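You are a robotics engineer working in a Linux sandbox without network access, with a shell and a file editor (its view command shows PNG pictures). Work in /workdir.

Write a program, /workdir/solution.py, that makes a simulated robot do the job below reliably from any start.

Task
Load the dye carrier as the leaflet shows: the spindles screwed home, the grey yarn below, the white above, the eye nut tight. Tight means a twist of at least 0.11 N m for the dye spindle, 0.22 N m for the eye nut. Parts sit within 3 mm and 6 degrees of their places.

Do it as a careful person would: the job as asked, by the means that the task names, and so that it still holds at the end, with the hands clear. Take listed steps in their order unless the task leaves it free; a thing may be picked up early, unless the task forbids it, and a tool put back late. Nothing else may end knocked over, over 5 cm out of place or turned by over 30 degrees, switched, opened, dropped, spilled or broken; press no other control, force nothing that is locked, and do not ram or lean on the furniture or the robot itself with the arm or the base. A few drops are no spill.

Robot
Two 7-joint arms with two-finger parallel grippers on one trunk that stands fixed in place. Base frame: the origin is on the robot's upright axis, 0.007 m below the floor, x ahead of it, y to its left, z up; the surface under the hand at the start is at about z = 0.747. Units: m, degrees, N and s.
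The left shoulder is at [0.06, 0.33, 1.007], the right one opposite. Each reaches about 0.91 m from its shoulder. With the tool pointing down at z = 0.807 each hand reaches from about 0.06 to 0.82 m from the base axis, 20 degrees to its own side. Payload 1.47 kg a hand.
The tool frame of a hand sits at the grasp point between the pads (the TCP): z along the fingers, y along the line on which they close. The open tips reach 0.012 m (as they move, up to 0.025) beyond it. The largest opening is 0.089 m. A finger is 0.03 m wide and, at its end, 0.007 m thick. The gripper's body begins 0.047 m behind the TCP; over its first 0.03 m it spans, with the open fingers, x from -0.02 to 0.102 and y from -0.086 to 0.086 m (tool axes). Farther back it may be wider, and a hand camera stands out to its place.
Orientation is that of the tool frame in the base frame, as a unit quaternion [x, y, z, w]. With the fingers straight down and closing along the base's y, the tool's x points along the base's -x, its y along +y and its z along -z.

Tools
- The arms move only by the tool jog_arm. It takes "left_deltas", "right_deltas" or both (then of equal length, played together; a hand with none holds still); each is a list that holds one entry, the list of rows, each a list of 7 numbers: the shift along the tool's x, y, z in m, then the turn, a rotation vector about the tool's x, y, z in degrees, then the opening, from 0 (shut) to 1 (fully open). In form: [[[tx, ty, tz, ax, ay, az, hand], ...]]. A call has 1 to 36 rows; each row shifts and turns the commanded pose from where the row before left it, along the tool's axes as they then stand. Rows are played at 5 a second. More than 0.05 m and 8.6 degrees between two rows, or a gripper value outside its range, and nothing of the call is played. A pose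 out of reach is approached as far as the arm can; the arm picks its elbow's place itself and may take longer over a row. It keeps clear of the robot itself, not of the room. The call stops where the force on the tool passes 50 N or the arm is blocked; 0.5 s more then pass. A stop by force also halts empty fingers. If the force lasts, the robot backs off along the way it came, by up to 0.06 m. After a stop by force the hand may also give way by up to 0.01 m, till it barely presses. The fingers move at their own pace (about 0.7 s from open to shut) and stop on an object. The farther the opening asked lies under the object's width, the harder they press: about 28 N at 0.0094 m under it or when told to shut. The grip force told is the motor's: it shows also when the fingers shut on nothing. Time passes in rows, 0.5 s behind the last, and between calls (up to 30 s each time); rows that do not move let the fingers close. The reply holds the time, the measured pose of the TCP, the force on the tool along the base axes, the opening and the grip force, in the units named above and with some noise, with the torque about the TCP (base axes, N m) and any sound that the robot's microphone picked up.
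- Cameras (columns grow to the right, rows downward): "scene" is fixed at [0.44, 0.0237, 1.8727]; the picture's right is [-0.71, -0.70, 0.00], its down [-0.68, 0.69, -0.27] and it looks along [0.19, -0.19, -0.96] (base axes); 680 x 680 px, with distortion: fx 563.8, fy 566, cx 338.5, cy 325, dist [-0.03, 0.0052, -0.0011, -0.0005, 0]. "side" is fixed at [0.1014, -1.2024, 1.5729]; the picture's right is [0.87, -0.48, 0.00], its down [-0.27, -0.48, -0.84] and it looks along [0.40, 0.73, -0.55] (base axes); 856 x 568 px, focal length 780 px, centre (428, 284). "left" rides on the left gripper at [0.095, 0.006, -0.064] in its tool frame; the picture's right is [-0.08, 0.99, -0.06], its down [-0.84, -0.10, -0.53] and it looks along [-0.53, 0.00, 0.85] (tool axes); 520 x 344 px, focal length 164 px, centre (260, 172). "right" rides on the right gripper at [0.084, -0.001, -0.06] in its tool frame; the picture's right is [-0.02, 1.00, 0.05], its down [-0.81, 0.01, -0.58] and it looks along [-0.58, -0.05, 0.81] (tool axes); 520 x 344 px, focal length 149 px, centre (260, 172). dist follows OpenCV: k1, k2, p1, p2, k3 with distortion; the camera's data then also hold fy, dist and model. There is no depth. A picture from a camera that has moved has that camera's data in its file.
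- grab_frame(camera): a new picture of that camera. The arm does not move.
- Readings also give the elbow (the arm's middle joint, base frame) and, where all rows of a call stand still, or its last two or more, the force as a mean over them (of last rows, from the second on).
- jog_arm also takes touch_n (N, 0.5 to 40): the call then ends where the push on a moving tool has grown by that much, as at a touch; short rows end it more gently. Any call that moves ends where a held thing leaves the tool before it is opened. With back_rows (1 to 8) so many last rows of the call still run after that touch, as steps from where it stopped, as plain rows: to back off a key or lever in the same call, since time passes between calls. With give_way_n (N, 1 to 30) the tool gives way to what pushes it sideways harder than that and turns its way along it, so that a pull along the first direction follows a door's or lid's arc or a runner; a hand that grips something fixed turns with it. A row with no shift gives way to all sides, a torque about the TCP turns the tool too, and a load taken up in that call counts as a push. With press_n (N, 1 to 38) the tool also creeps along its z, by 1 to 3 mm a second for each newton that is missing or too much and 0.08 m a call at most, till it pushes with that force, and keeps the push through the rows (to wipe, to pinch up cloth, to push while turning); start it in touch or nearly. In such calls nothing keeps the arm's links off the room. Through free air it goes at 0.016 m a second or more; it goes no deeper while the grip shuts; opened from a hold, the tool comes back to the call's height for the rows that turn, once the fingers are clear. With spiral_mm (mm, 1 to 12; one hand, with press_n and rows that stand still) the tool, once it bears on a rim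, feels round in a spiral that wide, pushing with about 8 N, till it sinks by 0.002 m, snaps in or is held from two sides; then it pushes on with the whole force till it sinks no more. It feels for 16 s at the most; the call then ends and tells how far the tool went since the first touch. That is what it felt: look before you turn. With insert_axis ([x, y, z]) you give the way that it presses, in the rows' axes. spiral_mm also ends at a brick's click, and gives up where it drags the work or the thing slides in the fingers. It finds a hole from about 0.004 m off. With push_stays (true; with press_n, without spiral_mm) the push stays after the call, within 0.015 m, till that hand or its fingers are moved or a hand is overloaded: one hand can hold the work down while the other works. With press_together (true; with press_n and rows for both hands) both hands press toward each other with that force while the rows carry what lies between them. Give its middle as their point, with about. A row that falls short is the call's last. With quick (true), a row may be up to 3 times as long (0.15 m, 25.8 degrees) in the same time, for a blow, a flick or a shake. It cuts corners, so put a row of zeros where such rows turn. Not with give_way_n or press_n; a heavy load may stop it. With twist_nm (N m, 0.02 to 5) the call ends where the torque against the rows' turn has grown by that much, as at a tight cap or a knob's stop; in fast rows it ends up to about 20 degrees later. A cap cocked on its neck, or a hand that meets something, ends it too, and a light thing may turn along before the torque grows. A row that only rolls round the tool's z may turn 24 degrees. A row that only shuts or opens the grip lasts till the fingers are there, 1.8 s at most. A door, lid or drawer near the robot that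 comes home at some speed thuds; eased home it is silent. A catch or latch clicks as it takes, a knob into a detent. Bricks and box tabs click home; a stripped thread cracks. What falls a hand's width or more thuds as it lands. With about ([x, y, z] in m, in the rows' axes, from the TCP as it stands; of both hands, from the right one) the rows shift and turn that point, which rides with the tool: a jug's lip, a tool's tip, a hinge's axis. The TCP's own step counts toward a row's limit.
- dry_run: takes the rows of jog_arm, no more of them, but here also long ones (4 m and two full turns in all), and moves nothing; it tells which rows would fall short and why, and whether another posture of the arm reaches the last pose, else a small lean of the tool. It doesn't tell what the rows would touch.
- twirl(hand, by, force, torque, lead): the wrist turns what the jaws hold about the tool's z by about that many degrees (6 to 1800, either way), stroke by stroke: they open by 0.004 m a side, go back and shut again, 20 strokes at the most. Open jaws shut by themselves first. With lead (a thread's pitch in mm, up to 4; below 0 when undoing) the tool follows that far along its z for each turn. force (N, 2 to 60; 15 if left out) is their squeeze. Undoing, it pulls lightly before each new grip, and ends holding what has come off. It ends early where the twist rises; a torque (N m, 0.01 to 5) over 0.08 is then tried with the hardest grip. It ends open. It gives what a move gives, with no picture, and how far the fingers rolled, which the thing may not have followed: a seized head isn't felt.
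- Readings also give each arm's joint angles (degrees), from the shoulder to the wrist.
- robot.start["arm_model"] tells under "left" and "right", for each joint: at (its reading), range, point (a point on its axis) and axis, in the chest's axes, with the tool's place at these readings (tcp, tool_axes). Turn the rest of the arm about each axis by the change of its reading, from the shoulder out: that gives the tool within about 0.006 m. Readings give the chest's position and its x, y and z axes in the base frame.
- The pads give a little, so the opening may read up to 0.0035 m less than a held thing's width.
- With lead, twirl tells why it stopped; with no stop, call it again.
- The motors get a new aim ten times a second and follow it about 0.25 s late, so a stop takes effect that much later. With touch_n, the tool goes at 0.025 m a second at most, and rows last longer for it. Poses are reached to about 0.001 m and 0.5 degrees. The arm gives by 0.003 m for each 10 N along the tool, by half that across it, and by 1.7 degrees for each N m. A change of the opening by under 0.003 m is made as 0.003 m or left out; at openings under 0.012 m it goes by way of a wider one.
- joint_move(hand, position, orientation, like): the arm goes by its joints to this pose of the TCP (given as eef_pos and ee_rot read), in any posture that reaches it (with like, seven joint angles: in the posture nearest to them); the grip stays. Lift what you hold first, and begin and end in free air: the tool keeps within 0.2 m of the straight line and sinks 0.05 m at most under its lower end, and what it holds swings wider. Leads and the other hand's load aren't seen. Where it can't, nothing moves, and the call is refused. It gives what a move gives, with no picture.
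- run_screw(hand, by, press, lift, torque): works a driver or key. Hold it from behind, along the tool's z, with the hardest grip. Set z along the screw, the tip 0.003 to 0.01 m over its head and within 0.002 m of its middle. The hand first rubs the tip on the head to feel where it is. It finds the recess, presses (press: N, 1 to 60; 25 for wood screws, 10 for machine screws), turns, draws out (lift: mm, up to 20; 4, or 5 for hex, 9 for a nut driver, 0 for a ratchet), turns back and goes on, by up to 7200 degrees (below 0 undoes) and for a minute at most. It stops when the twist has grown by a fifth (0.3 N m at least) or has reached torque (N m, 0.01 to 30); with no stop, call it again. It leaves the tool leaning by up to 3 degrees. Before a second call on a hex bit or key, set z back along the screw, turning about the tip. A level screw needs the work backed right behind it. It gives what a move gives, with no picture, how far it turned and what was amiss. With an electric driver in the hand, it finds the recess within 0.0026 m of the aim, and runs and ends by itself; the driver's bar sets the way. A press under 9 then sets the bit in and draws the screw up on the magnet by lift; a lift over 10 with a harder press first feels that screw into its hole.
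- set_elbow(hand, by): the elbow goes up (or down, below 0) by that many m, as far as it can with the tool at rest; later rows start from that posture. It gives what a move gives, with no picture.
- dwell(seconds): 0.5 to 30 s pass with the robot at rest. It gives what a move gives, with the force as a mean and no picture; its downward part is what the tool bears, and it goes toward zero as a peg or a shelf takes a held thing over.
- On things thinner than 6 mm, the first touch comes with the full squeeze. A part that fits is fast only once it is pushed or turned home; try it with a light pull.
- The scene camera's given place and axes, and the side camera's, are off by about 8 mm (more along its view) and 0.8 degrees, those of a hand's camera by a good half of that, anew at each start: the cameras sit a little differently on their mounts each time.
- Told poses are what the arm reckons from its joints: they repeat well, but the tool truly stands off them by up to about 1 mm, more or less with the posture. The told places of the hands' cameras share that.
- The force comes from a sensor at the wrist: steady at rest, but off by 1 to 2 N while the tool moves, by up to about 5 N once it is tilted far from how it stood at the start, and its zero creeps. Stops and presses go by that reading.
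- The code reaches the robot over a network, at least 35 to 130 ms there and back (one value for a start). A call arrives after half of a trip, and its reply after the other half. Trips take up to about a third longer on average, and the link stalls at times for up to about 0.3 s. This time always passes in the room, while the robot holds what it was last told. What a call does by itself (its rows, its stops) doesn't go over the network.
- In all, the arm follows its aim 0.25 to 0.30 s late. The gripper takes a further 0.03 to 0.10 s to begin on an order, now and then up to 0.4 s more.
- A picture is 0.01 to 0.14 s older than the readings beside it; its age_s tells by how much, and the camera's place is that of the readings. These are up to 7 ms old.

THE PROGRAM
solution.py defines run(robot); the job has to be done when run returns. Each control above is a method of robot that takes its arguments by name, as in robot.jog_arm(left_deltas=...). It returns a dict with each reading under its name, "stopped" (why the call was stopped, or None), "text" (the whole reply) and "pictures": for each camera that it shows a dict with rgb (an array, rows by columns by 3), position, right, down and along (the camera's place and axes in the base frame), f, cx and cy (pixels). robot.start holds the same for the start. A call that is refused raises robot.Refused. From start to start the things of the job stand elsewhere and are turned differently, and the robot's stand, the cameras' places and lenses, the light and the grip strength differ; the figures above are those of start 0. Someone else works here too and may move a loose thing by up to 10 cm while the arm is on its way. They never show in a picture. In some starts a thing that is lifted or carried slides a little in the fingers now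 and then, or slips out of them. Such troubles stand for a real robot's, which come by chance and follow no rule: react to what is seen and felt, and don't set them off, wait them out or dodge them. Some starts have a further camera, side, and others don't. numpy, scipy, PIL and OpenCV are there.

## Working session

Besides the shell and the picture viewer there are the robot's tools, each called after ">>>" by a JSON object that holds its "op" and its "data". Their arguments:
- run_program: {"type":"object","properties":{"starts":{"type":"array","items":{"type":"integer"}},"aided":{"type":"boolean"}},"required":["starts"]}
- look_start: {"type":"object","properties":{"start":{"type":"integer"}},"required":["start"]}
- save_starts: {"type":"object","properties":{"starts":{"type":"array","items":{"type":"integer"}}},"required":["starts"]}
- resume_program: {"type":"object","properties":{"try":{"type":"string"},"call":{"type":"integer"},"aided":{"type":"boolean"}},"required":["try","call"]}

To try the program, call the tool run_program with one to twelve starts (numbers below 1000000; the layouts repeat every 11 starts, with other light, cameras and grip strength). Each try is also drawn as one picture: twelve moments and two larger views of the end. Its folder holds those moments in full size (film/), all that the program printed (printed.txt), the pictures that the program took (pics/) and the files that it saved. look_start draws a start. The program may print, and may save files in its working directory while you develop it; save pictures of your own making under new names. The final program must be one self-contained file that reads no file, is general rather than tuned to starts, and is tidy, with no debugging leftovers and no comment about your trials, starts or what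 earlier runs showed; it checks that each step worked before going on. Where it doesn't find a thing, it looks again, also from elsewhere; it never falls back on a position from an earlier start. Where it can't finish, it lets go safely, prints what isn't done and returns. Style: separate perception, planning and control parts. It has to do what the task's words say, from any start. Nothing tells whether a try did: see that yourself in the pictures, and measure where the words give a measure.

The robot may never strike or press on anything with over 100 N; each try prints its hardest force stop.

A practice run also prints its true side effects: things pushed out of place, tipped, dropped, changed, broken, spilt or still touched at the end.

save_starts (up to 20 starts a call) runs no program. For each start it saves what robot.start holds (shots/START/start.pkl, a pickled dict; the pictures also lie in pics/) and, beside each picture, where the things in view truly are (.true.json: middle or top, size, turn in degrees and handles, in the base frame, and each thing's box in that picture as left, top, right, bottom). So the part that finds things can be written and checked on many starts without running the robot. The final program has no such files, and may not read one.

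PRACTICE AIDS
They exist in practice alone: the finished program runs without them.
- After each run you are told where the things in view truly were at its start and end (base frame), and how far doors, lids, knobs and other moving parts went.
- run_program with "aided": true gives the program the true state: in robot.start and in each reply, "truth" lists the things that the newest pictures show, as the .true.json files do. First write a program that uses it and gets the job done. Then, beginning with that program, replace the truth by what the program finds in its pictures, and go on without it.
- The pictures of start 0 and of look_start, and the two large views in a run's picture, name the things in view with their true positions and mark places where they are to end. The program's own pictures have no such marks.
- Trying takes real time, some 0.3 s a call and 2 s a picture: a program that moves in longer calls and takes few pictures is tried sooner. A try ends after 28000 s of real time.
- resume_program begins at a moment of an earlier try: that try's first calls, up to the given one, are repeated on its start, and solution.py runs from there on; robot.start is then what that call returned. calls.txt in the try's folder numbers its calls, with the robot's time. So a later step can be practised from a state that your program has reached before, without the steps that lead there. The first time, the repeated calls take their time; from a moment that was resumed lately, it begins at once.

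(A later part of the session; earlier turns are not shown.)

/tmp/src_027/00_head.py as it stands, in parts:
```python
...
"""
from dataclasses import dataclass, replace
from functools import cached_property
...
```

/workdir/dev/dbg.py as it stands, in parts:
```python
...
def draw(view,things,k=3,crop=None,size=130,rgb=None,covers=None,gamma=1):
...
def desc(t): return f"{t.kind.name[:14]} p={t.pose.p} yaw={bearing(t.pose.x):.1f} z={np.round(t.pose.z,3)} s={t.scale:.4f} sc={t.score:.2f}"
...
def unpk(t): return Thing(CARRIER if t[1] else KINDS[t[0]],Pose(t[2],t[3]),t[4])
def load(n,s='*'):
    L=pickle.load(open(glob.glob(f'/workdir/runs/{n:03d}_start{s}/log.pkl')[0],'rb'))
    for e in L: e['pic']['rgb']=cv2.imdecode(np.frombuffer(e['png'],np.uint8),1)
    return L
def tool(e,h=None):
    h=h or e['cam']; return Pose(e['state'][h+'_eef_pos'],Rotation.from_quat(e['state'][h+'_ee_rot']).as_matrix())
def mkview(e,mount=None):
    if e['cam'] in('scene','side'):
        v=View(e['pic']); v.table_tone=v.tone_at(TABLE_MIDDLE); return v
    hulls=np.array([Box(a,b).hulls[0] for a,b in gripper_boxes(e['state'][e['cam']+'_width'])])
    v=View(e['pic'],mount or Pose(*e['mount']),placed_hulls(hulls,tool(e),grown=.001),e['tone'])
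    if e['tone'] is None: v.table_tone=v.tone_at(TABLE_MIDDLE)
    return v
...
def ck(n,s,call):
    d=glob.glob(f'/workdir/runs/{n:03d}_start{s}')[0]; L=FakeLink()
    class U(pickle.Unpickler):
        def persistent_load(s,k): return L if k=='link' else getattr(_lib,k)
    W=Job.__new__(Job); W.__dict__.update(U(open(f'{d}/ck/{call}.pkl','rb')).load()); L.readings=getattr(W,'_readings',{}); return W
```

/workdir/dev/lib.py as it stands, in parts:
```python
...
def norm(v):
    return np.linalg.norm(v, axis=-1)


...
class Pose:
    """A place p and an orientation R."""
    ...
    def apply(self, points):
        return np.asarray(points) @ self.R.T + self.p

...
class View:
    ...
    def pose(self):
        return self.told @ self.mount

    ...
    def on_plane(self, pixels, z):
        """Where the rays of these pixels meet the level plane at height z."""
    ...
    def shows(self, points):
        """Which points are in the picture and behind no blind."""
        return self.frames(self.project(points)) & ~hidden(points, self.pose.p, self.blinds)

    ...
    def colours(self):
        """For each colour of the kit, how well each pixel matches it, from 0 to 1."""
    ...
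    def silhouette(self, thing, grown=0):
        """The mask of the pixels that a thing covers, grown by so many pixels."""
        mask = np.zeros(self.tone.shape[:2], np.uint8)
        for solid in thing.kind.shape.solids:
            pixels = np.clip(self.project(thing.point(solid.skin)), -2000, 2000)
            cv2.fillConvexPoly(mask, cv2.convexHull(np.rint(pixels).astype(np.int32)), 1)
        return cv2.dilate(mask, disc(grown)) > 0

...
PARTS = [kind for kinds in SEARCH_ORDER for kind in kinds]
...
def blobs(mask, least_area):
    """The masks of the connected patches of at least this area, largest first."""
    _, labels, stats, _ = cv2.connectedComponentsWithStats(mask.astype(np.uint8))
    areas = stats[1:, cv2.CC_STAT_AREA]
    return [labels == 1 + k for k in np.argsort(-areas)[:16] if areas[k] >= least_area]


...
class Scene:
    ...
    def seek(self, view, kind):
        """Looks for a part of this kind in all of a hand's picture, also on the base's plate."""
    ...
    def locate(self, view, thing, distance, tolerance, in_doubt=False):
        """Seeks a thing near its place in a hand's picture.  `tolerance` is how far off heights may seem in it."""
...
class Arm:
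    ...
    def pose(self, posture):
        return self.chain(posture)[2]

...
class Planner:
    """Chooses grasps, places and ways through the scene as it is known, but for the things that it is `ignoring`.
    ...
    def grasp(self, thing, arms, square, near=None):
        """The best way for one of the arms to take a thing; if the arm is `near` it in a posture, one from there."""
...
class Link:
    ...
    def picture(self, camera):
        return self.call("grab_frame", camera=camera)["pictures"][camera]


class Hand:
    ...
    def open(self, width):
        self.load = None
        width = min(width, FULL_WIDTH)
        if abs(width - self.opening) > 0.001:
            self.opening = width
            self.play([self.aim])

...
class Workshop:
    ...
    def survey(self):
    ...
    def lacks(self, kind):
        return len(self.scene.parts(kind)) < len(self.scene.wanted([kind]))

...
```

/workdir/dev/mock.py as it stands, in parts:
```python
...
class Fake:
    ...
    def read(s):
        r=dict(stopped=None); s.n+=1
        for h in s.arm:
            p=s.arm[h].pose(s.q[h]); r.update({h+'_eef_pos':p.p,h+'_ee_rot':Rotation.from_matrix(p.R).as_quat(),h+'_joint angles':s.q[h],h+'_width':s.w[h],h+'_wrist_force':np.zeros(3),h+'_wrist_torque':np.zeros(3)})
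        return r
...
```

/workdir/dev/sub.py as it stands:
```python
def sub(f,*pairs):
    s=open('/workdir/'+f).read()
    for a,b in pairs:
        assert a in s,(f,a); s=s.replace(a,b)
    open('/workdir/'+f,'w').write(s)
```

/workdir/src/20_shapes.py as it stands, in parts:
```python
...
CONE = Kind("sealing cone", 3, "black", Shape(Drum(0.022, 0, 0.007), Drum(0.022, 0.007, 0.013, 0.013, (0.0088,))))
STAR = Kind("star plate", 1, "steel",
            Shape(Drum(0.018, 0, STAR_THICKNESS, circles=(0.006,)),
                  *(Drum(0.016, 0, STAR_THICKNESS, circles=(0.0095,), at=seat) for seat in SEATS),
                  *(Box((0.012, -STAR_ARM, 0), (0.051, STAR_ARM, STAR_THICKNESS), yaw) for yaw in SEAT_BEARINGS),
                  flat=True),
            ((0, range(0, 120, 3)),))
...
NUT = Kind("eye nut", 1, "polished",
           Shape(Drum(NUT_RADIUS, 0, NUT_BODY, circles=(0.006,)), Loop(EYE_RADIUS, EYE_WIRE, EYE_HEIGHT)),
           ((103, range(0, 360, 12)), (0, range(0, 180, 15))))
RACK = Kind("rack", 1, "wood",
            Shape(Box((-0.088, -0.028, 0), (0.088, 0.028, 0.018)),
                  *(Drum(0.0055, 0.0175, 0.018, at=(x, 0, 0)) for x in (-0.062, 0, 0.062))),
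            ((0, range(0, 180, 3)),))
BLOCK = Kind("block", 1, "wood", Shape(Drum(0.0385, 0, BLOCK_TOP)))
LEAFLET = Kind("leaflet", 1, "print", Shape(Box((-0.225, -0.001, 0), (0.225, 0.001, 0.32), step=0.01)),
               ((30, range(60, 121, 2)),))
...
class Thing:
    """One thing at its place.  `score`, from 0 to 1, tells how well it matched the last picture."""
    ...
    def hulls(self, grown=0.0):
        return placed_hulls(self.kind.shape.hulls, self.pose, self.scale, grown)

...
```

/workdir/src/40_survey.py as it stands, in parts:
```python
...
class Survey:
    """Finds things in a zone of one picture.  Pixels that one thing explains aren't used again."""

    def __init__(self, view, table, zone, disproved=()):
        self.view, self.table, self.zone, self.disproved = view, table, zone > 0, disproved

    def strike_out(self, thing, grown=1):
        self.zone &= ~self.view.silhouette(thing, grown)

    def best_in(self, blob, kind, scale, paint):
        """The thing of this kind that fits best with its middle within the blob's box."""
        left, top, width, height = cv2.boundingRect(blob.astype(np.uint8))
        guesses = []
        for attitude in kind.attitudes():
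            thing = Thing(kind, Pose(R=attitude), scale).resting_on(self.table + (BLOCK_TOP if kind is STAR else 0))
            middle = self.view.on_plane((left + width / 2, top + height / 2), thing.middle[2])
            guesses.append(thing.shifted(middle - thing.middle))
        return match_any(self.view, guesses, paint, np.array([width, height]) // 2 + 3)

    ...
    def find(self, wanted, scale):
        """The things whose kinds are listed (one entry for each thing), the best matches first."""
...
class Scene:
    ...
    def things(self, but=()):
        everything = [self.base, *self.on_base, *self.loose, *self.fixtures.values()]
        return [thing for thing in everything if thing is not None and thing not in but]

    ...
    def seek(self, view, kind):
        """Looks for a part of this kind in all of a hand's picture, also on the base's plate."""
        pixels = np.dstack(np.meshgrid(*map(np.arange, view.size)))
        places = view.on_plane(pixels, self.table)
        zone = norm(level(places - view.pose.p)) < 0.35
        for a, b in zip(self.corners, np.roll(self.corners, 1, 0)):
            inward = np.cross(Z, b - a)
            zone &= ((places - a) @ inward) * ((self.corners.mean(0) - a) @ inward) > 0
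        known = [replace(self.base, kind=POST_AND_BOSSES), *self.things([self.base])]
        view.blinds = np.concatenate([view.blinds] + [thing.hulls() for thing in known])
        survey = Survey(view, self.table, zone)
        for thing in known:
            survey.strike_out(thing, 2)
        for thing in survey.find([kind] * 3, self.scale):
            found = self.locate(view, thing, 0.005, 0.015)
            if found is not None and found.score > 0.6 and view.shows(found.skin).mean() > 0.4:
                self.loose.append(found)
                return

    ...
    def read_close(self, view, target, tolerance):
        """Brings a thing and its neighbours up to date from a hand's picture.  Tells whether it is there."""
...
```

```bash
cd /workdir && ./sm 27 | grep -A8 start19 | head -12; cat > /tmp/a.py <<'P'
exec(open('/workdir/dev/dbg.py').read())
import os
L=load(27,19); cks=sorted(int(os.path.basename(f)[:-5]) for f in glob.glob('/workdir/runs/027_start19/ck/*m.pkl'))
ims=[]
for c in cks[:3]:
    W=ck(27,19,f'{c}m'); sc=W.scene
    e=[e for e in L if e['n']<=c and 'pick' in e['tag']][-1]; v=mkview(e)
    print(c,[k.name for k in PARTS if W.lacks(k)],[t['centre'] for t in e['truth'] if 'cone' in t['name']])
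    n=len(sc.loose); t0=time.time()
    for k in PARTS:
        if W.lacks(k): sc.seek(v,k)
    print(time.time()-t0,[desc(t) for t in sc.loose[n:]])
    v=mkview(e); ims.append(draw(v,sc.loose,k=2)[100:600,250:750])
cv2.imwrite('/workdir/v/a.png',np.hstack(ims)[:,:,::-1])
L=load(27,17); W=ck(27,17,'769m'); sc=W.scene
for i in (86,88,90):
    e=L[i]; v=mkview(e); t=[unpk(t) for t in e['things'] if t[0]=='star plate'][0]; sc.loose=[x for x in sc.loose if x.kind is not STAR]+[t]
    f=sc.locate(v,t,.02,.005); print(desc(f),f.foot-sc.table)
    t.pose=f.pose; P=Planner(sc,W.arms,[]); p=P.grasp(t,W.arms,False); print(p.option.pose.p,p.option.pose.z,p.cost,P.grasp(t,W.arms,True) is None)
P
python3 /tmp/a.py
```

```text
== 027_start19 CHECKPOINT 341 step 9 withdraw 
   212 (ck 206) 5 start_screw MISHAP there is no way to take the dye spindle
   297 (ck 297) 8 start_screw MISHAP there is no way to take the dye spindle
   309 (ck 297) 8 start_screw MISHAP the left fingers came down on something
   318 (ck 297) 8 start_screw MISHAP there is no way to take the dye spindle
   325 (ck 297) 8 start_screw MISHAP there is no way to take the dye spindle
   332 (ck 297) 8 start_screw MISHAP there is no way to take the dye spindle
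   341 (ck 297) 8 start_screw MISHAP the left fingers came down on something
== 027_start20 CHECKPOINT 969 step 27 withdraw 
212 ['sealing cone'] [[0.715, -0.313, 0.741], [0.47, 0.148, 0.741], [0.602, 0.089, 0.741]]
0.20112991333007812 []
297 ['sealing cone'] [[0.715, -0.313, 0.741], [0.47, 0.148, 0.741], [0.602, 0.089, 0.741]]
0.15870428085327148 []
309 ['sealing cone'] [[0.715, -0.313, 0.741], [0.47, 0.148, 0.741], [0.602, 0.089, 0.741]]
0.24668622016906738 ['sealing cone p=[0.6009 0.0889 0.7339] yaw=-0.0 z=[0. 0. 1.] s=1.0543 sc=0.90']
star plate p=[ 0.7227 -0.2986  0.7557] yaw=14.2 z=[0. 0. 1.] s=1.0216 sc=0.87 0.015119955654101958
[ 0.7129 -0.3331  0.7837] [-0.0473 -0.1671 -0.9848] 4.448099267302741 True
star plate p=[ 0.6716 -0.2593  0.7522] yaw=22.0 z=[-0.142  0.052  0.988] s=1.0216 sc=0.81 0.0
[ 0.7013 -0.247   0.7816] [ 0.  0. -1.] 3.2323996073223795 True
star plate p=[ 0.6717 -0.2592  0.7521] yaw=22.0 z=[-0.14   0.054  0.989] s=1.0216 sc=0.82 0.0
[ 0.6985 -0.248   0.7836] [-0.16   -0.0647 -0.985 ] 5.6784984584280025 True
```

View /workdir/v/a.png

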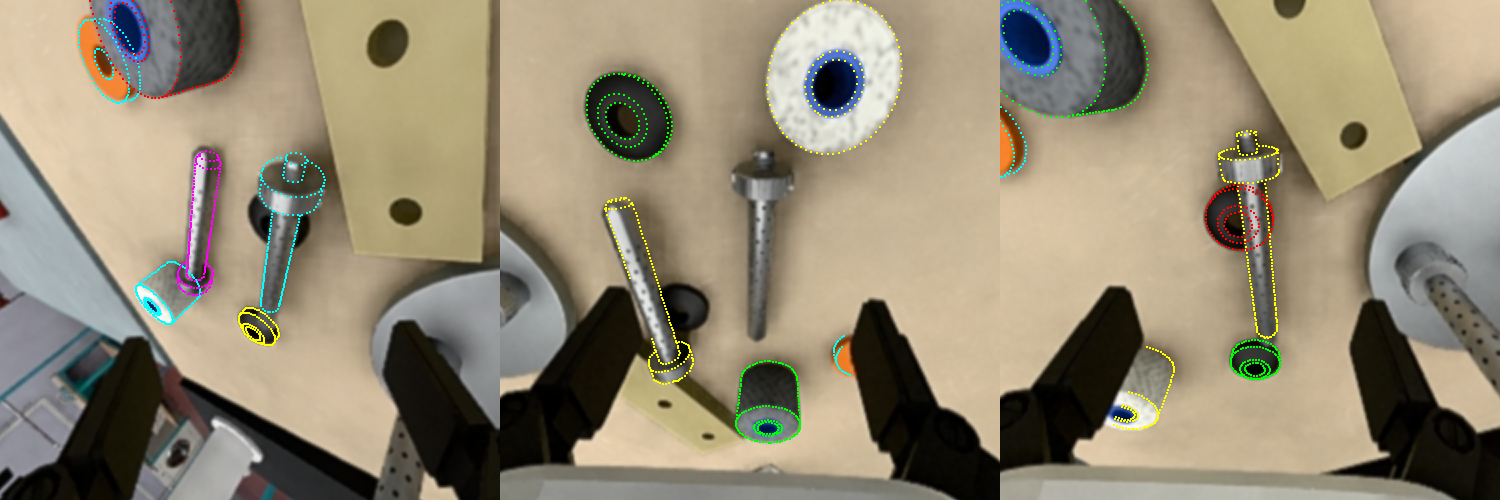

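```bash
cd /workdir && python3 - <<'P'
exec(open('dev/sub.py').read())
sub('src/40_survey.py',
('''    """Finds things in a zone of one picture.  Pixels that one thing explains aren't used again."""

    def __init__(self, view, table, zone, disproved=()):
        self.view, self.table, self.zone, self.disproved = view, table, zone > 0, disproved
''','''    """Finds things in a zone of one picture.  Pixels that one thing explains aren't used again.

    A thing's middle may lie up to `leeway` pixels off the patch that shows of it.
    """

    def __init__(self, view, table, zone, disproved=(), leeway=3):
        self.view, self.table, self.zone, self.disproved, self.leeway = view, table, zone > 0, disproved, leeway
'''),
('np.array([width, height]) // 2 + 3)','np.array([width, height]) // 2 + self.leeway)'),
('''        survey = Survey(view, self.table, zone)
        for thing in known:
            survey.strike_out(thing, 2)
        for thing in survey.find([kind] * 3, self.scale):
            found = self.locate(view, thing, 0.005, 0.015)
            if found is not None and found.score > 0.6 and view.shows(found.skin).mean() > 0.4:
''','''        survey = Survey(view, self.table, zone, leeway=12)
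        for thing in known:
            survey.strike_out(thing)
        for thing in survey.find([kind] * 3, self.scale):
            found = self.locate(view, thing, 0.005, 0.015)
            if found is not None and found.score > 0.6 and view.shows(found.skin).mean() > 0.35:
'''),
('''        view.blinds = np.concatenate([view.blinds] + [thing.hulls() for thing in known])
''','''        view = copy(view)
        view.blinds = np.concatenate([view.blinds] + [thing.hulls() for thing in known])
'''))
P
cat src/00_head.py; sed -i 's/^from dataclasses/from copy import copy\nfrom dataclasses/' src/00_head.py; ./build.sh; python3 /tmp/a.py | head -6
cat > dev/t_seek.py <<'P'
# false finds of seek: every part is known, so anything found is false
exec(open('/workdir/dev/dbg.py').read())
cv2.setNumThreads(1)
import os
for s in map(int,sys.argv[1:]):
    L=load(27,s); cks=sorted(int(os.path.basename(f)[:-4]) for f in glob.glob(f'/workdir/runs/027_start{s}/ck/*[0-9].pkl')); n=0
    for e in [e for e in L if e['tag'].startswith('pick')][::2]:
        sc=ck(27,s,max(c for c in cks if c<e['n'])).scene; T=list(map(unpk,e['things']))
        sc.base=T[0]; sc.loose=[t for t in T[1+len(sc.mounted):] if t.kind in PARTS]; sc.fixtures={t.kind:t for t in T if t.kind in(RACK,BLOCK,LEAFLET)}; sc.unseen=set(); sc.surveyed={}
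        v=mkview(e); tg=min(sc.loose,key=lambda t:norm(t.middle-tool(e).apply(.09*Z))); 
        if not sc.read_close(v,tg,.005): continue
        for k in PARTS:
            m=len(sc.loose); sc.seek(v,k); n+=1
            if len(sc.loose)>m:
                f=sc.loose.pop(); o=min(sc.things(),key=lambda t:norm(t.middle-f.middle)); print(s,e['n'],desc(f),'near',o.kind.name,round(norm(o.middle-f.middle),3),flush=True)
    print(s,n,'seeks')
P
(python3 dev/t_seek.py 11 13 16 > /tmp/r0 & python3 dev/t_seek.py 18 20 21 > /tmp/r1; wait; cat /tmp/r0 /tmp/r1 | cut -c1-170| head -50)
```

```text
"""Loads the dye carrier as its leaflet shows.

Three spindles are screwed into the base.  Each takes a grey package, a spacer, a white package and a
sealing cone.  The star plate, the washer and the eye nut then go on the post.

The file has five parts: geometry, the shapes of things, perception, planning and control.
Units are metres, degrees, newtons and seconds; places are in the robot's base frame unless said otherwise.
"""
from dataclasses import dataclass, replace
from functools import cached_property
from itertools import product

import cv2
import numpy as np
from scipy.sparse.csgraph import dijkstra
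from scipy.spatial import cKDTree
from scipy.spatial.transform import Rotation
212 ['sealing cone'] [[0.715, -0.313, 0.741], [0.47, 0.148, 0.741], [0.602, 0.089, 0.741]]
0.23852825164794922 []
297 ['sealing cone'] [[0.715, -0.313, 0.741], [0.47, 0.148, 0.741], [0.602, 0.089, 0.741]]
0.2109997272491455 []
309 ['sealing cone'] [[0.715, -0.313, 0.741], [0.47, 0.148, 0.741], [0.602, 0.089, 0.741]]
0.2287001609802246 ['sealing cone p=[0.6009 0.0889 0.7339] yaw=-0.0 z=[0. 0. 1.] s=1.0543 sc=0.90']
Still running in the background as job /tmp/bash_jobs.1000/fa5f59009aee (pid 8005).
```

```bash
cd /workdir && cat /tmp/r0 /tmp/r1 | sed 's/yaw=[^ ]* //; s/ s=[^ ]*//' | cut -c1-150| head -40; cat > /tmp/a.py <<'P'
exec(open('/workdir/dev/dbg.py').read())
L=load(27,19); c=212
W=ck(27,19,f'{c}m'); sc=W.scene
e=[e for e in L if e['n']<=c and 'pick' in e['tag']][-1]; v=mkview(e)
cand=Survey.candidates
def c2(s,k,*a):
    paint=s.view.colours[k.colour]*s.zone; cv2.imwrite('/workdir/v/a.png',np.hstack([paint,s.view.colours[k.colour]])*255)
    print(.15*s.view.silhouette(Thing(k,Pose(s.view.on_plane(s.view.centre,s.table)),1)).sum(),[b.sum() for b in blobs(paint>.5,10)])
    for t in cand(s,k,*a): print(desc(t)); yield t
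Survey.candidates=c2
sc.seek(v,CONE)
P
python3 /tmp/a.py
```

```text
11 177 dye spindle p=[ 0.6496 -0.0869  0.7822] z=[-0.783  0.592 -0.191] sc=0.66 near dye spindle 0.092
11 389 grey package p=[0.4715 0.288  0.7468] z=[0. 0. 1.] sc=0.85 near package spacer 0.088
11 409 grey package p=[0.5486 0.1541 0.7468] z=[0. 0. 1.] sc=0.82 near package spacer 0.12
11 437 grey package p=[0.716  0.1867 0.7468] z=[0. 0. 1.] sc=0.85 near sealing cone 0.129
11 458 package spacer p=[0.5526 0.2698 0.7468] z=[0. 0. 1.] sc=0.80 near thick washer 0.087
11 458 sealing cone p=[0.5508 0.2701 0.7468] z=[0. 0. 1.] sc=0.73 near thick washer 0.089
11 481 package spacer p=[ 0.4018 -0.285   0.7468] z=[0. 0. 1.] sc=0.80 near sealing cone 0.113
11 544 white package p=[ 0.5624 -0.47    0.7468] z=[0. 0. 1.] sc=0.82 near white package 0.131
11 544 grey package p=[ 0.5624 -0.47    0.7468] z=[0. 0. 1.] sc=0.81 near white package 0.131
11 564 white package p=[ 0.6375 -0.5738  0.7468] z=[0. 0. 1.] sc=0.78 near eye nut 0.125
11 564 grey package p=[ 0.6374 -0.5738  0.7468] z=[0. 0. 1.] sc=0.78 near eye nut 0.125
11 564 eye nut p=[ 0.6602 -0.5698  0.7646] z=[-0.952 -0.206 -0.225] sc=0.62 near eye nut 0.121
11 583 white package p=[ 0.7556 -0.3577  0.7468] z=[0. 0. 1.] sc=0.77 near star plate 0.133
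11 583 grey package p=[ 0.7556 -0.3577  0.7468] z=[0. 0. 1.] sc=0.78 near star plate 0.133
11 662 dye spindle p=[1.0742 0.0749 0.7822] z=[-0.982 -0.01  -0.191] sc=0.73 near sealing cone 0.193
11 717 dye spindle p=[ 0.6533 -0.1426  0.7942] z=[-0.91  -0.308 -0.276] sc=0.68 near grey package 0.101
11 136 seeks
13 385 grey package p=[ 0.4745 -0.1119  0.7407] z=[0. 0. 1.] sc=0.73 near dye spindle 0.098
13 406 grey package p=[0.5922 0.4302 0.7407] z=[0. 0. 1.] sc=0.76 near package spacer 0.178
13 439 grey package p=[0.5201 0.3637 0.7407] z=[0. 0. 1.] sc=0.78 near package spacer 0.123
13 572 package spacer p=[0.6194 0.2849 0.7407] z=[0. 0. 1.] sc=0.74 near white package 0.117
13 572 sealing cone p=[0.6178 0.2849 0.7407] z=[0. 0. 1.] sc=0.71 near white package 0.119
13 623 white package p=[ 0.5825 -0.3594  0.7407] z=[0. 0. 1.] sc=0.71 near eye nut 0.099
13 623 grey package p=[ 0.5825 -0.3594  0.7407] z=[0. 0. 1.] sc=0.72 near eye nut 0.099
13 646 white package p=[ 0.662  -0.2359  0.7407] z=[0. 0. 1.] sc=0.75 near sealing cone 0.098
13 646 grey package p=[ 0.6619 -0.2359  0.7407] z=[0. 0. 1.] sc=0.76 near sealing cone 0.098
13 144 seeks
16 23 thick washer p=[ 0.7036 -0.2516  0.7387] z=[0. 0. 1.] sc=0.78 near thick washer 0.008
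18 23 package spacer p=[ 0.4406 -0.2185  0.746 ] z=[0. 0. 1.] sc=0.77 near package spacer 0.008
18 490 grey package p=[ 0.7276 -0.3053  0.746 ] z=[0. 0. 1.] sc=0.83 near package spacer 0.095
18 514 package spacer p=[0.7562 0.2018 0.746 ] z=[0. 0. 1.] sc=0.77 near rack 0.147
18 514 sealing cone p=[0.7546 0.2019 0.746 ] z=[0. 0. 1.] sc=0.65 near rack 0.146
18 619 white package p=[ 0.5722 -0.2916  0.746 ] z=[0. 0. 1.] sc=0.90 near eye nut 0.115
18 619 grey package p=[ 0.5722 -0.2915  0.746 ] z=[0. 0. 1.] sc=0.88 near eye nut 0.115
18 640 white package p=[0.3992 0.2452 0.746 ] z=[0. 0. 1.] sc=0.74 near sealing cone 0.118
18 640 grey package p=[0.3992 0.2452 0.746 ] z=[0. 0. 1.] sc=0.74 near sealing cone 0.118
18 662 white package p=[0.5131 0.1371 0.746 ] z=[0. 0. 1.] sc=0.75 near rack 0.147
18 662 grey package p=[0.513  0.1372 0.746 ] z=[0. 0. 1.] sc=0.76 near rack 0.147
18 775 star plate p=[ 0.4221 -0.5233  0.751 ] z=[0.004 0.07  0.998] sc=0.69 near thick washer 0.155
18 799 thick washer p=[ 0.5403 -0.431   0.746 ] z=[0. 0. 1.] sc=0.95 near eye nut 0.086
80.25 [np.int64(2048), np.int64(1588), np.int64(550), np.int64(368), np.int64(175), np.int64(167), np.int64(101), np.int64(91), np.int64(49), np.int64(49), np.int64(16), np.int64(16), np.int64(13)]
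sealing cone p=[ 0.6101 -0.0528  0.7339] yaw=0.0 z=[0. 0. 1.] s=1.0543 sc=0.14
sealing cone p=[ 0.4232 -0.0485  0.7339] yaw=0.0 z=[0. 0. 1.] s=1.0543 sc=0.00
sealing cone p=[ 0.4054 -0.1307  0.7339] yaw=0.0 z=[0. 0. 1.] s=1.0543 sc=0.00
sealing cone p=[0.6905 0.     0.7339] yaw=0.0 z=[0. 0. 1.] s=1.0543 sc=0.08
sealing cone p=[0.4901 0.0066 0.7339] yaw=0.0 z=[0. 0. 1.] s=1.0543 sc=0.00
sealing cone p=[ 0.6074 -0.0079  0.7339] yaw=0.0 z=[0. 0. 1.] s=1.0543 sc=0.12
sealing cone p=[ 0.6082 -0.021   0.7339] yaw=0.0 z=[0. 0. 1.] s=1.0543 sc=0.10
sealing cone p=[0.6138 0.0663 0.7339] yaw=0.0 z=[0. 0. 1.] s=1.0543 sc=0.14[ WARN:0@1.454] global loadsave.cpp:1063 imwrite_ Unsupported depth image for selected encoder is fallbacked to CV_8U.
```

```bash
cd /workdir && kill -- -$(cat /tmp/bash_jobs.1000/fa5f59009aee/pid); for k in "dye spindle" "eye nut" "sealing cone" "grey package" "white package" "star plate" "package spacer" "thick washer"; do echo -n "$k: "; grep -h "SEE True $k" runs/02[5-7]*/trace.txt | sed 's/.* sc=\([0-9.]*\).*/\1/' | sort -n | awk '{a[NR]=$1} END{print a[1],a[int(NR*.05)+1],a[int(NR*.2)+1],a[int(NR/2)],a[NR],NR}'; done
```

```text
dye spindle: 0.38 0.63 0.71 0.79 0.95 96
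eye nut: 0.47 0.47 0.58 0.61 0.83 11
sealing cone: 0.73 0.73 0.77 0.79 0.94 44
grey package: 0.74 0.84 0.89 0.93 1.00 64
white package: 0.79 0.80 0.85 0.92 1.00 56
star plate: 0.63 0.63 0.65 0.86 0.99 23
package spacer: 0.79 0.81 0.84 0.91 1.00 57
thick washer: 0.72 0.72 0.80 0.91 1.00 15
```

View /workdir/v/a.png

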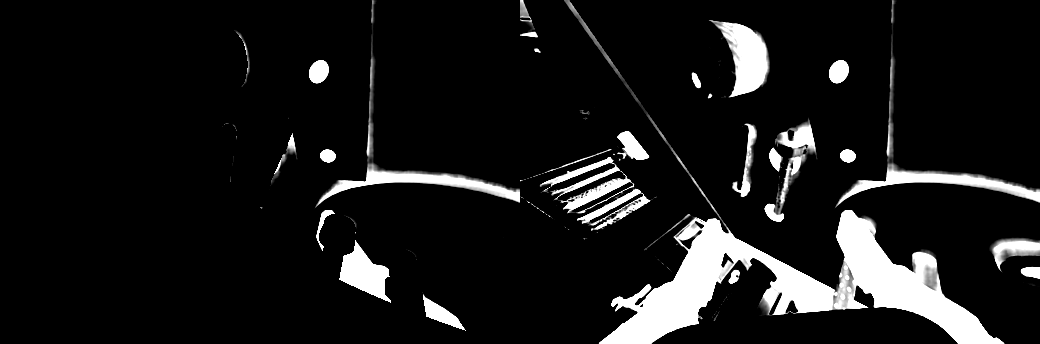

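```bash
cd /workdir && python3 - <<'P'
exec(open('dev/sub.py').read())
sub('src/40_survey.py',
('Survey(view, self.table, zone, leeway=12)','Survey(view, self.table, zone, self.missed, leeway=12)'),
('''            if found is not None and found.score > 0.6 and view.shows(found.skin).mean() > 0.35:
''','''            if found and found.score > (0.55 if kind is NUT else 0.7) and view.shows(found.skin).mean() > 0.35:
'''))
P
cat dev/mock.py | cut -c1-220; ./mk 8 4 6 0
```

```text
# usage: mock.py seeds...  (0-10 real layouts, others random). Kinematics only, perfect perception.
exec(open('/workdir/dev/dbg.py').read())
import traceback, lib, os
cv2.setNumThreads(1)
S0=pickle.load(open('/workdir/shots/0/start.pkl','rb'))
class Fake:
    class Refused(Exception): pass
    def __init__(s):
        s.start=S0; s.arm={h:Arm(h,S0) for h in('left','right')}; s.q={h:np.array(S0[h+'_joint angles']) for h in s.arm}; s.n=0
        for a in s.arm.values(): a.low=a.low-LIMIT_MARGIN; a.high=a.high+LIMIT_MARGIN
        s.cmd={h:s.arm[h].pose(s.q[h]) for h in s.arm}; s.w={h:FULL_WIDTH for h in s.arm}; s.start={**S0,**s.read()}
    def read(s):
        r=dict(stopped=None); s.n+=1
        for h in s.arm:
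            p=s.arm[h].pose(s.q[h]); r.update({h+'_eef_pos':p.p,h+'_ee_rot':Rotation.from_matrix(p.R).as_quat(),h+'_joint angles':s.q[h],h+'_width':s.w[h],h+'_wrist_force':np.zeros(3),h+'_wrist_torque':np.zeros(3)})
        return r
    def jog_arm(s,left_deltas=None,right_deltas=None,**o):
        h='left' if left_deltas else 'right'; H=J.hands[h=='right']; st='/'.join(f.name for f in traceback.extract_stack()[-6:-3]); worst=0
        cloud=J.planner.cloud()
        for r in (left_deltas or right_deltas)[0]:
            s.cmd[h]=s.cmd[h]@Pose(r[:3],rotation(r[3:6])); q=s.arm[h].solve(s.cmd[h],s.q[h])
            w=r[6]*FULL_WIDTH; s.w[h]=max(w,H.__dict__.get('on',0))
            if w>H.__dict__.get('on',0): H.on=0
            if q is None: s.cmd[h]=s.arm[h].pose(s.q[h]); OUT.append('SHORT:'+st); break
            s.q[h]=q
        worst=H.arm.hand_clearance(s.cmd[h],s.w[h],cloud)
        if worst<-.003 and 'touch' not in st and 'nut' not in st and 'eye' not in st and 'wr' not in st: OUT.append(f'HIT{worst*1000:.0f}:{st}')
        return s.read()
    def joint_move(s,hand,position,like,orientation):
        s.q[hand]=np.array(like); s.cmd[hand]=s.arm[hand].pose(s.q[hand]); return s.read()
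def layout(seed):
    if seed<11:
        pic,th,off=pickle.load(open(f'/workdir/dev/lay/sv_r{seed}.pkl','rb')); v=View(pic); v.table_tone=v.tone_at(TABLE_MIDDLE)
        th=[unpk(t).shifted(off) for t in th]
        if seed==8: th.append(Thing(CONE,Pose((.6,.09,.742)),th[0].scale))
        return th,v.on_plane(table_corners(v),.742)
    g=np.random.default_rng(seed); U=g.uniform; k=U(.94,1.06); z=.742
    F=Pose((U(.5,.76),U(-.18,.18),z),rotation(U(-8,8)*Z))
    def put(kind,x,y,R,z0=0): 
        t=Thing(kind,Pose(R=F.R@R),k).resting_on(z+z0); return t.shifted(level(F.apply((x,y,0))-t.middle))
    yaw=lambda a=None:rotation((U(0,360) if a is None else a)*Z)
    sx,sy=U(0,.12),U(-.45,-.28)
    while norm(level(F.apply((sx,sy,0))-(.06,-.33,0)))>.8: sx-=.02
    th=[put(BASE,0,0,yaw()),put(RACK,U(-.06,.06),U(.14,.27),yaw(0)),put(LEAFLET,U(.26,.34),U(-.08,.15),yaw(90)@rotation(30*X)),put(BLOCK,sx,sy,yaw()),put(STAR,sx+U(-.015,.015),sy+U(-.015,.015),yaw(),BLOCK_TOP*k)]
    for kind in[SPINDLE]*3+[NUT,WASHER]+[GREY,WHITE,SPACER,CONE]*3:
        while 1:
            tilt=kind.rests[0][0] if seed<1000 or g.random()>.25 else kind.rests[-1][0]
            t=put(kind,U(-.32,.22),U(-.05 if kind is SPINDLE else -.48,-.1 if kind is NUT else .52),yaw()@rotation(tilt*X))
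            if t.middle[0]<.3 or abs(t.middle[1])>.6 or min(norm(level(t.middle-(.06,y,0))) for y in(.33,-.33))>.86: continue
            c=np.vstack([o.skin for o in th if o.kind is not STAR or t.skin[:,2].max()>z+.013]); 
            if cKDTree(c[:,:2]).query(t.skin[:,:2])[0].min()>.008: th.append(t); break
    x0=min(-.42,.24-F.p[0])
    return th,F.apply([(x0,-.65,0),(.5,-.65,0),(.5,.7,0),(x0,.7,0)])
def ro(s,view):
    if s.base: return
    th,s.corners=layout(seed); s.base=th[0]; s.fixtures={t.kind:t for t in th if t.kind in(RACK,BLOCK,LEAFLET)}; s.loose=[t for t in th[1:] if t.kind not in s.fixtures]
class V:
    def __init__(s,*a): s.mount=Pose()
    def tone_at(s,p): return 0
lib.View=V; Link.picture=lambda s,c:None; Hand.look=lambda s:V()
Scene.read_overhead=ro; Scene.read_close=lambda *a:True; Scene.read_base=lambda *a:True; Scene.height_on_peg=lambda *a:0.
Scene.locate=lambda s,v,t,*a:t; Scene.seek=lambda *a:None; lib.fit=lambda v,t,*a:replace(t,score=1); lib.read_load=lambda v,l,t:l
def feel(s,pose,*a,**k):
    f=sys._getframe(1)
    if f.f_code.co_name=='touch': s.move(f.f_locals['pose']); return True
    if f.f_code.co_name=='start_screw': s.move(f.f_locals['entry']); return True
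    if f.f_code.co_name=='descend' and len(a)>1: s.move(pose.shifted((.005-FLOOR_GAP)*Z)); return True
    if f.f_code.co_name=='lay_down' and k: return True
    s.move(pose); return False
Hand.feel=feel; Hand.is_held_fast=lambda s:True
def so(s,w): s.on=w; s.opening=0; s.play([s.aim]); s.load_width=w; return True
Hand.shuts_on=so
def wr(s,axis,w,t,arc,step): s.grip(w); s.turn(arc,axis); return True
Hand.wrench=wr; roll=Hand.roll; Hand.roll=lambda s,*a,**k:roll(s,*a,**k) or k.get('twist_nm')==.1
def mi(s,*a):
    Exception.__init__(s,*a); OUT.append(f'MISHAP[{STEP}] {a[0]} '+'/'.join(f.name for f in traceback.extract_stack()[-5:-1]))
    if 'clear way' in a[0]:
        l=sys._getframe(1).f_locals; h=l['hand']; P=J.planner; A=h.arm
        for nm,q in(('start',h.posture),('goal',l['posture'])):
            print(seed,nm,q.round(),A.pose(q).p,h.load and h.load.kind.name,{k:(round(A.hand_clearance(A.pose(q),h.width,c),3),round(A.limb_clearance(q,c,J.scene.table),3)) for k,c in(('stand',P.stand),('things',P.cloud(
        for ht in(.18,.28,.4)*('V' in os.environ):
            up=A.at_height(h.posture,J.scene.table+ht); print('up',up.round(),A.pose(up).p)
            for a,b in((h.posture,up),(up,l['posture'])):
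                for k,c in(('stand',P.stand),('things',P.cloud()[len(P.stand):]),('other',J.other(h).bulk)):
                    v=[(int(1000*A.hand_clearance(A.pose(q),h.width,c)),int(1000*A.limb_clearance(q,c,J.scene.table))) for q in np.linspace(a,b,14)]
                    if np.min(v)<30: print('  ',k,v)
    pickle.dump([(t.kind.name,t.kind is CARRIER,t.pose.p,t.pose.R,t.scale) for t in J.scene.things()],open(f'/tmp/mock_{seed}.pkl','wb'))
    raise SystemExit
Mishap.__init__=mi
def spy(cls,name,f):
    o=getattr(cls,name)
    def g(s,*a,**k): r=o(s,*a,**k); x=f(r,*a); x and OUT.append(x); return r
    setattr(cls,name,g)
spy(Workshop,'shift',lambda r,t,*a:'sh:'+t.kind.name.split()[-1][:4]+'/'+sys._getframe(2).f_code.co_name[:2])
spy(Workshop,'slide_base',lambda r,g,*a:f'B({g[0]:.2f},{g[1]:.2f})')
spy(Hand,'wrench',lambda r,ax,w,t,arc,st:'arc18' if arc==18 else '')
spy(Planner,'passing',lambda r,*a:r and f'h{a[0].pose(r.option[0]).p[2]-.742:.2f}'.replace('0.',''))
spy(Router,'shortest',lambda r,a,b,s,m:m<.02 and 'TIGHT')
for seed in map(int,sys.argv[1:]):
    OUT=[]; t0=time.time(); R=Fake(); J=Job(R); STEP='survey'
    try:
        J.survey()
        for STEP,m,*a in J.steps(): m(*a)
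        STEP='end'; J.withdraw()
    except SystemExit: pass
    print(seed,f'{time.time()-t0:.0f}s',R.n,f'w{len(J.planner.workers)}',*[o+(f'x{OUT.count(o)}' if OUT.count(o)>1 else '') for o in dict.fromkeys(OUT)],flush=True)
Traceback (most recent call last):
  File "/workdir/dev/mock.py", line 103, in <module>
    for STEP,m,*a in J.steps(): m(*a)
                                ~^^^^
  File "/workdir/dev/lib.py", line 2436, in start_screw
    if not hand.feel(hand.aim.at_height(entry - 0.012), 3, CREEP):
           ~~~~~~~~~^^^^^^^^^^^^^^^^^^^^^^^^^^^^^^^^^^^^^^^^^^^^^
  File "/workdir/dev/mock.py", line 66, in feel
    if f.f_code.co_name=='start_screw': s.move(f.f_locals['entry']); return True
                                        ~~~~~~^^^^^^^^^^^^^^^^^^^^^
  File "/workdir/dev/lib.py", line 1893, in move
    stopped = self.play(self.line(poses, speed))
                        ~~~~~~~~~^^^^^^^^^^^^^^
  File "/workdir/dev/lib.py", line 1887, in line
    distance, angle = before.gap(after)
                      ~~~~~~~~~~^^^^^^^
  File "/workdir/dev/lib.py", line 128, in gap
    return norm(other.p - self.p), norm(rotation_vector(other.R @ self.R.T))
                ^^^^^^^
AttributeError: 'numpy.float64' object has no attribute 'p'
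Traceback (most recent call last):
  File "/workdir/dev/mock.py", line 103, in <module>
    for STEP,m,*a in J.steps(): m(*a)
                                ~^^^^
  File "/workdir/dev/lib.py", line 2436, in start_screw
    if not hand.feel(hand.aim.at_height(entry - 0.012), 3, CREEP):
           ~~~~~~~~~^^^^^^^^^^^^^^^^^^^^^^^^^^^^^^^^^^^^^^^^^^^^^
  File "/workdir/dev/mock.py", line 66, in feel
    if f.f_code.co_name=='start_screw': s.move(f.f_locals['entry']); return True
                                        ~~~~~~^^^^^^^^^^^^^^^^^^^^^
  File "/workdir/dev/lib.py", line 1893, in move
    stopped = self.play(self.line(poses, speed))
                        ~~~~~~~~~^^^^^^^^^^^^^^
  File "/workdir/dev/lib.py", line 1887, in line
    distance, angle = before.gap(after)
                      ~~~~~~~~~~^^^^^^^
  File "/workdir/dev/lib.py", line 128, in gap
    return norm(other.p - self.p), norm(rotation_vector(other.R @ self.R.T))
                ^^^^^^^
AttributeError: 'numpy.float64' object has no attribute 'p'
Traceback (most recent call last):
  File "/workdir/dev/mock.py", line 103, in <module>
    for STEP,m,*a in J.steps(): m(*a)
                                ~^^^^
  File "/workdir/dev/lib.py", line 2436, in start_screw
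    if not hand.feel(hand.aim.at_height(entry - 0.012), 3, CREEP):
           ~~~~~~~~~^^^^^^^^^^^^^^^^^^^^^^^^^^^^^^^^^^^^^^^^^^^^^
  File "/workdir/dev/mock.py", line 66, in feel
    if f.f_code.co_name=='start_screw': s.move(f.f_locals['entry']); return True
                                        ~~~~~~^^^^^^^^^^^^^^^^^^^^^
  File "/workdir/dev/lib.py", line 1893, in move
    stopped = self.play(self.line(poses, speed))
                        ~~~~~~~~~^^^^^^^^^^^^^^
  File "/workdir/dev/lib.py", line 1887, in line
    distance, angle = before.gap(after)
                      ~~~~~~~~~~^^^^^^^
  File "/workdir/dev/lib.py", line 128, in gap
    return norm(other.p - self.p), norm(rotation_vector(other.R @ self.R.T))
                ^^^^^^^
AttributeError: 'numpy.float64' object has no attribute 'p'
Traceback (most recent call last):
  File "/workdir/dev/mock.py", line 103, in <module>
    for STEP,m,*a in J.steps(): m(*a)
                                ~^^^^
  File "/workdir/dev/lib.py", line 2436, in start_screw
    if not hand.feel(hand.aim.at_height(entry - 0.012), 3, CREEP):
           ~~~~~~~~~^^^^^^^^^^^^^^^^^^^^^^^^^^^^^^^^^^^^^^^^^^^^^
  File "/workdir/dev/mock.py", line 66, in feel
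    if f.f_code.co_name=='start_screw': s.move(f.f_locals['entry']); return True
                                        ~~~~~~^^^^^^^^^^^^^^^^^^^^^
  File "/workdir/dev/lib.py", line 1893, in move
    stopped = self.play(self.line(poses, speed))
                        ~~~~~~~~~^^^^^^^^^^^^^^
  File "/workdir/dev/lib.py", line 1887, in line
    distance, angle = before.gap(after)
                      ~~~~~~~~~~^^^^^^^
  File "/workdir/dev/lib.py", line 128, in gap
    return norm(other.p - self.p), norm(rotation_vector(other.R @ self.R.T))
                ^^^^^^^
AttributeError: 'numpy.float64' object has no attribute 'p'
```

```bash
cd /workdir && sed -i "s/s.move(f.f_locals\['entry'\])/s.move(s.aim.at_height(f.f_locals['entry']))/" dev/mock.py && ./mk 8 4 6 0 2>&1 | tail -12 && ./go 'MAX_MISHAPS=14'
```

```text
4 52s 599 w2 h20x4 TIGHT sh:pack/fe sh:cone/fe sh:wash/fe
8 64s 681 w2 sh:spac/br sh:pack/brx2 sh:cone/br B(0.67,-0.19) B(0.44,-0.12) h20x3 sh:spin/fex2 sh:plat/fe h26
6 55s 634 w2 sh:pack/br sh:spin/br B(0.48,0.08) h26x3 TIGHTx2 sh:pack/fe sh:spac/fe sh:plat/fe h20
0 62s 636 w2 B(0.48,-0.06) h20x2 h34x2 sh:spin/fe sh:cone/fex2 sh:plat/fe
```

```bash
cd /workdir && export OMP_NUM_THREADS=1 OPENBLAS_NUM_THREADS=1 && (nohup sh -c "(seq 1000 1015; seq 100 125) | xargs -P2 -n1 python3 dev/mock.py > /tmp/mock_bg.txt 2>&1" >/dev/null 2>&1 &) ; echo started
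```

```text
started
```

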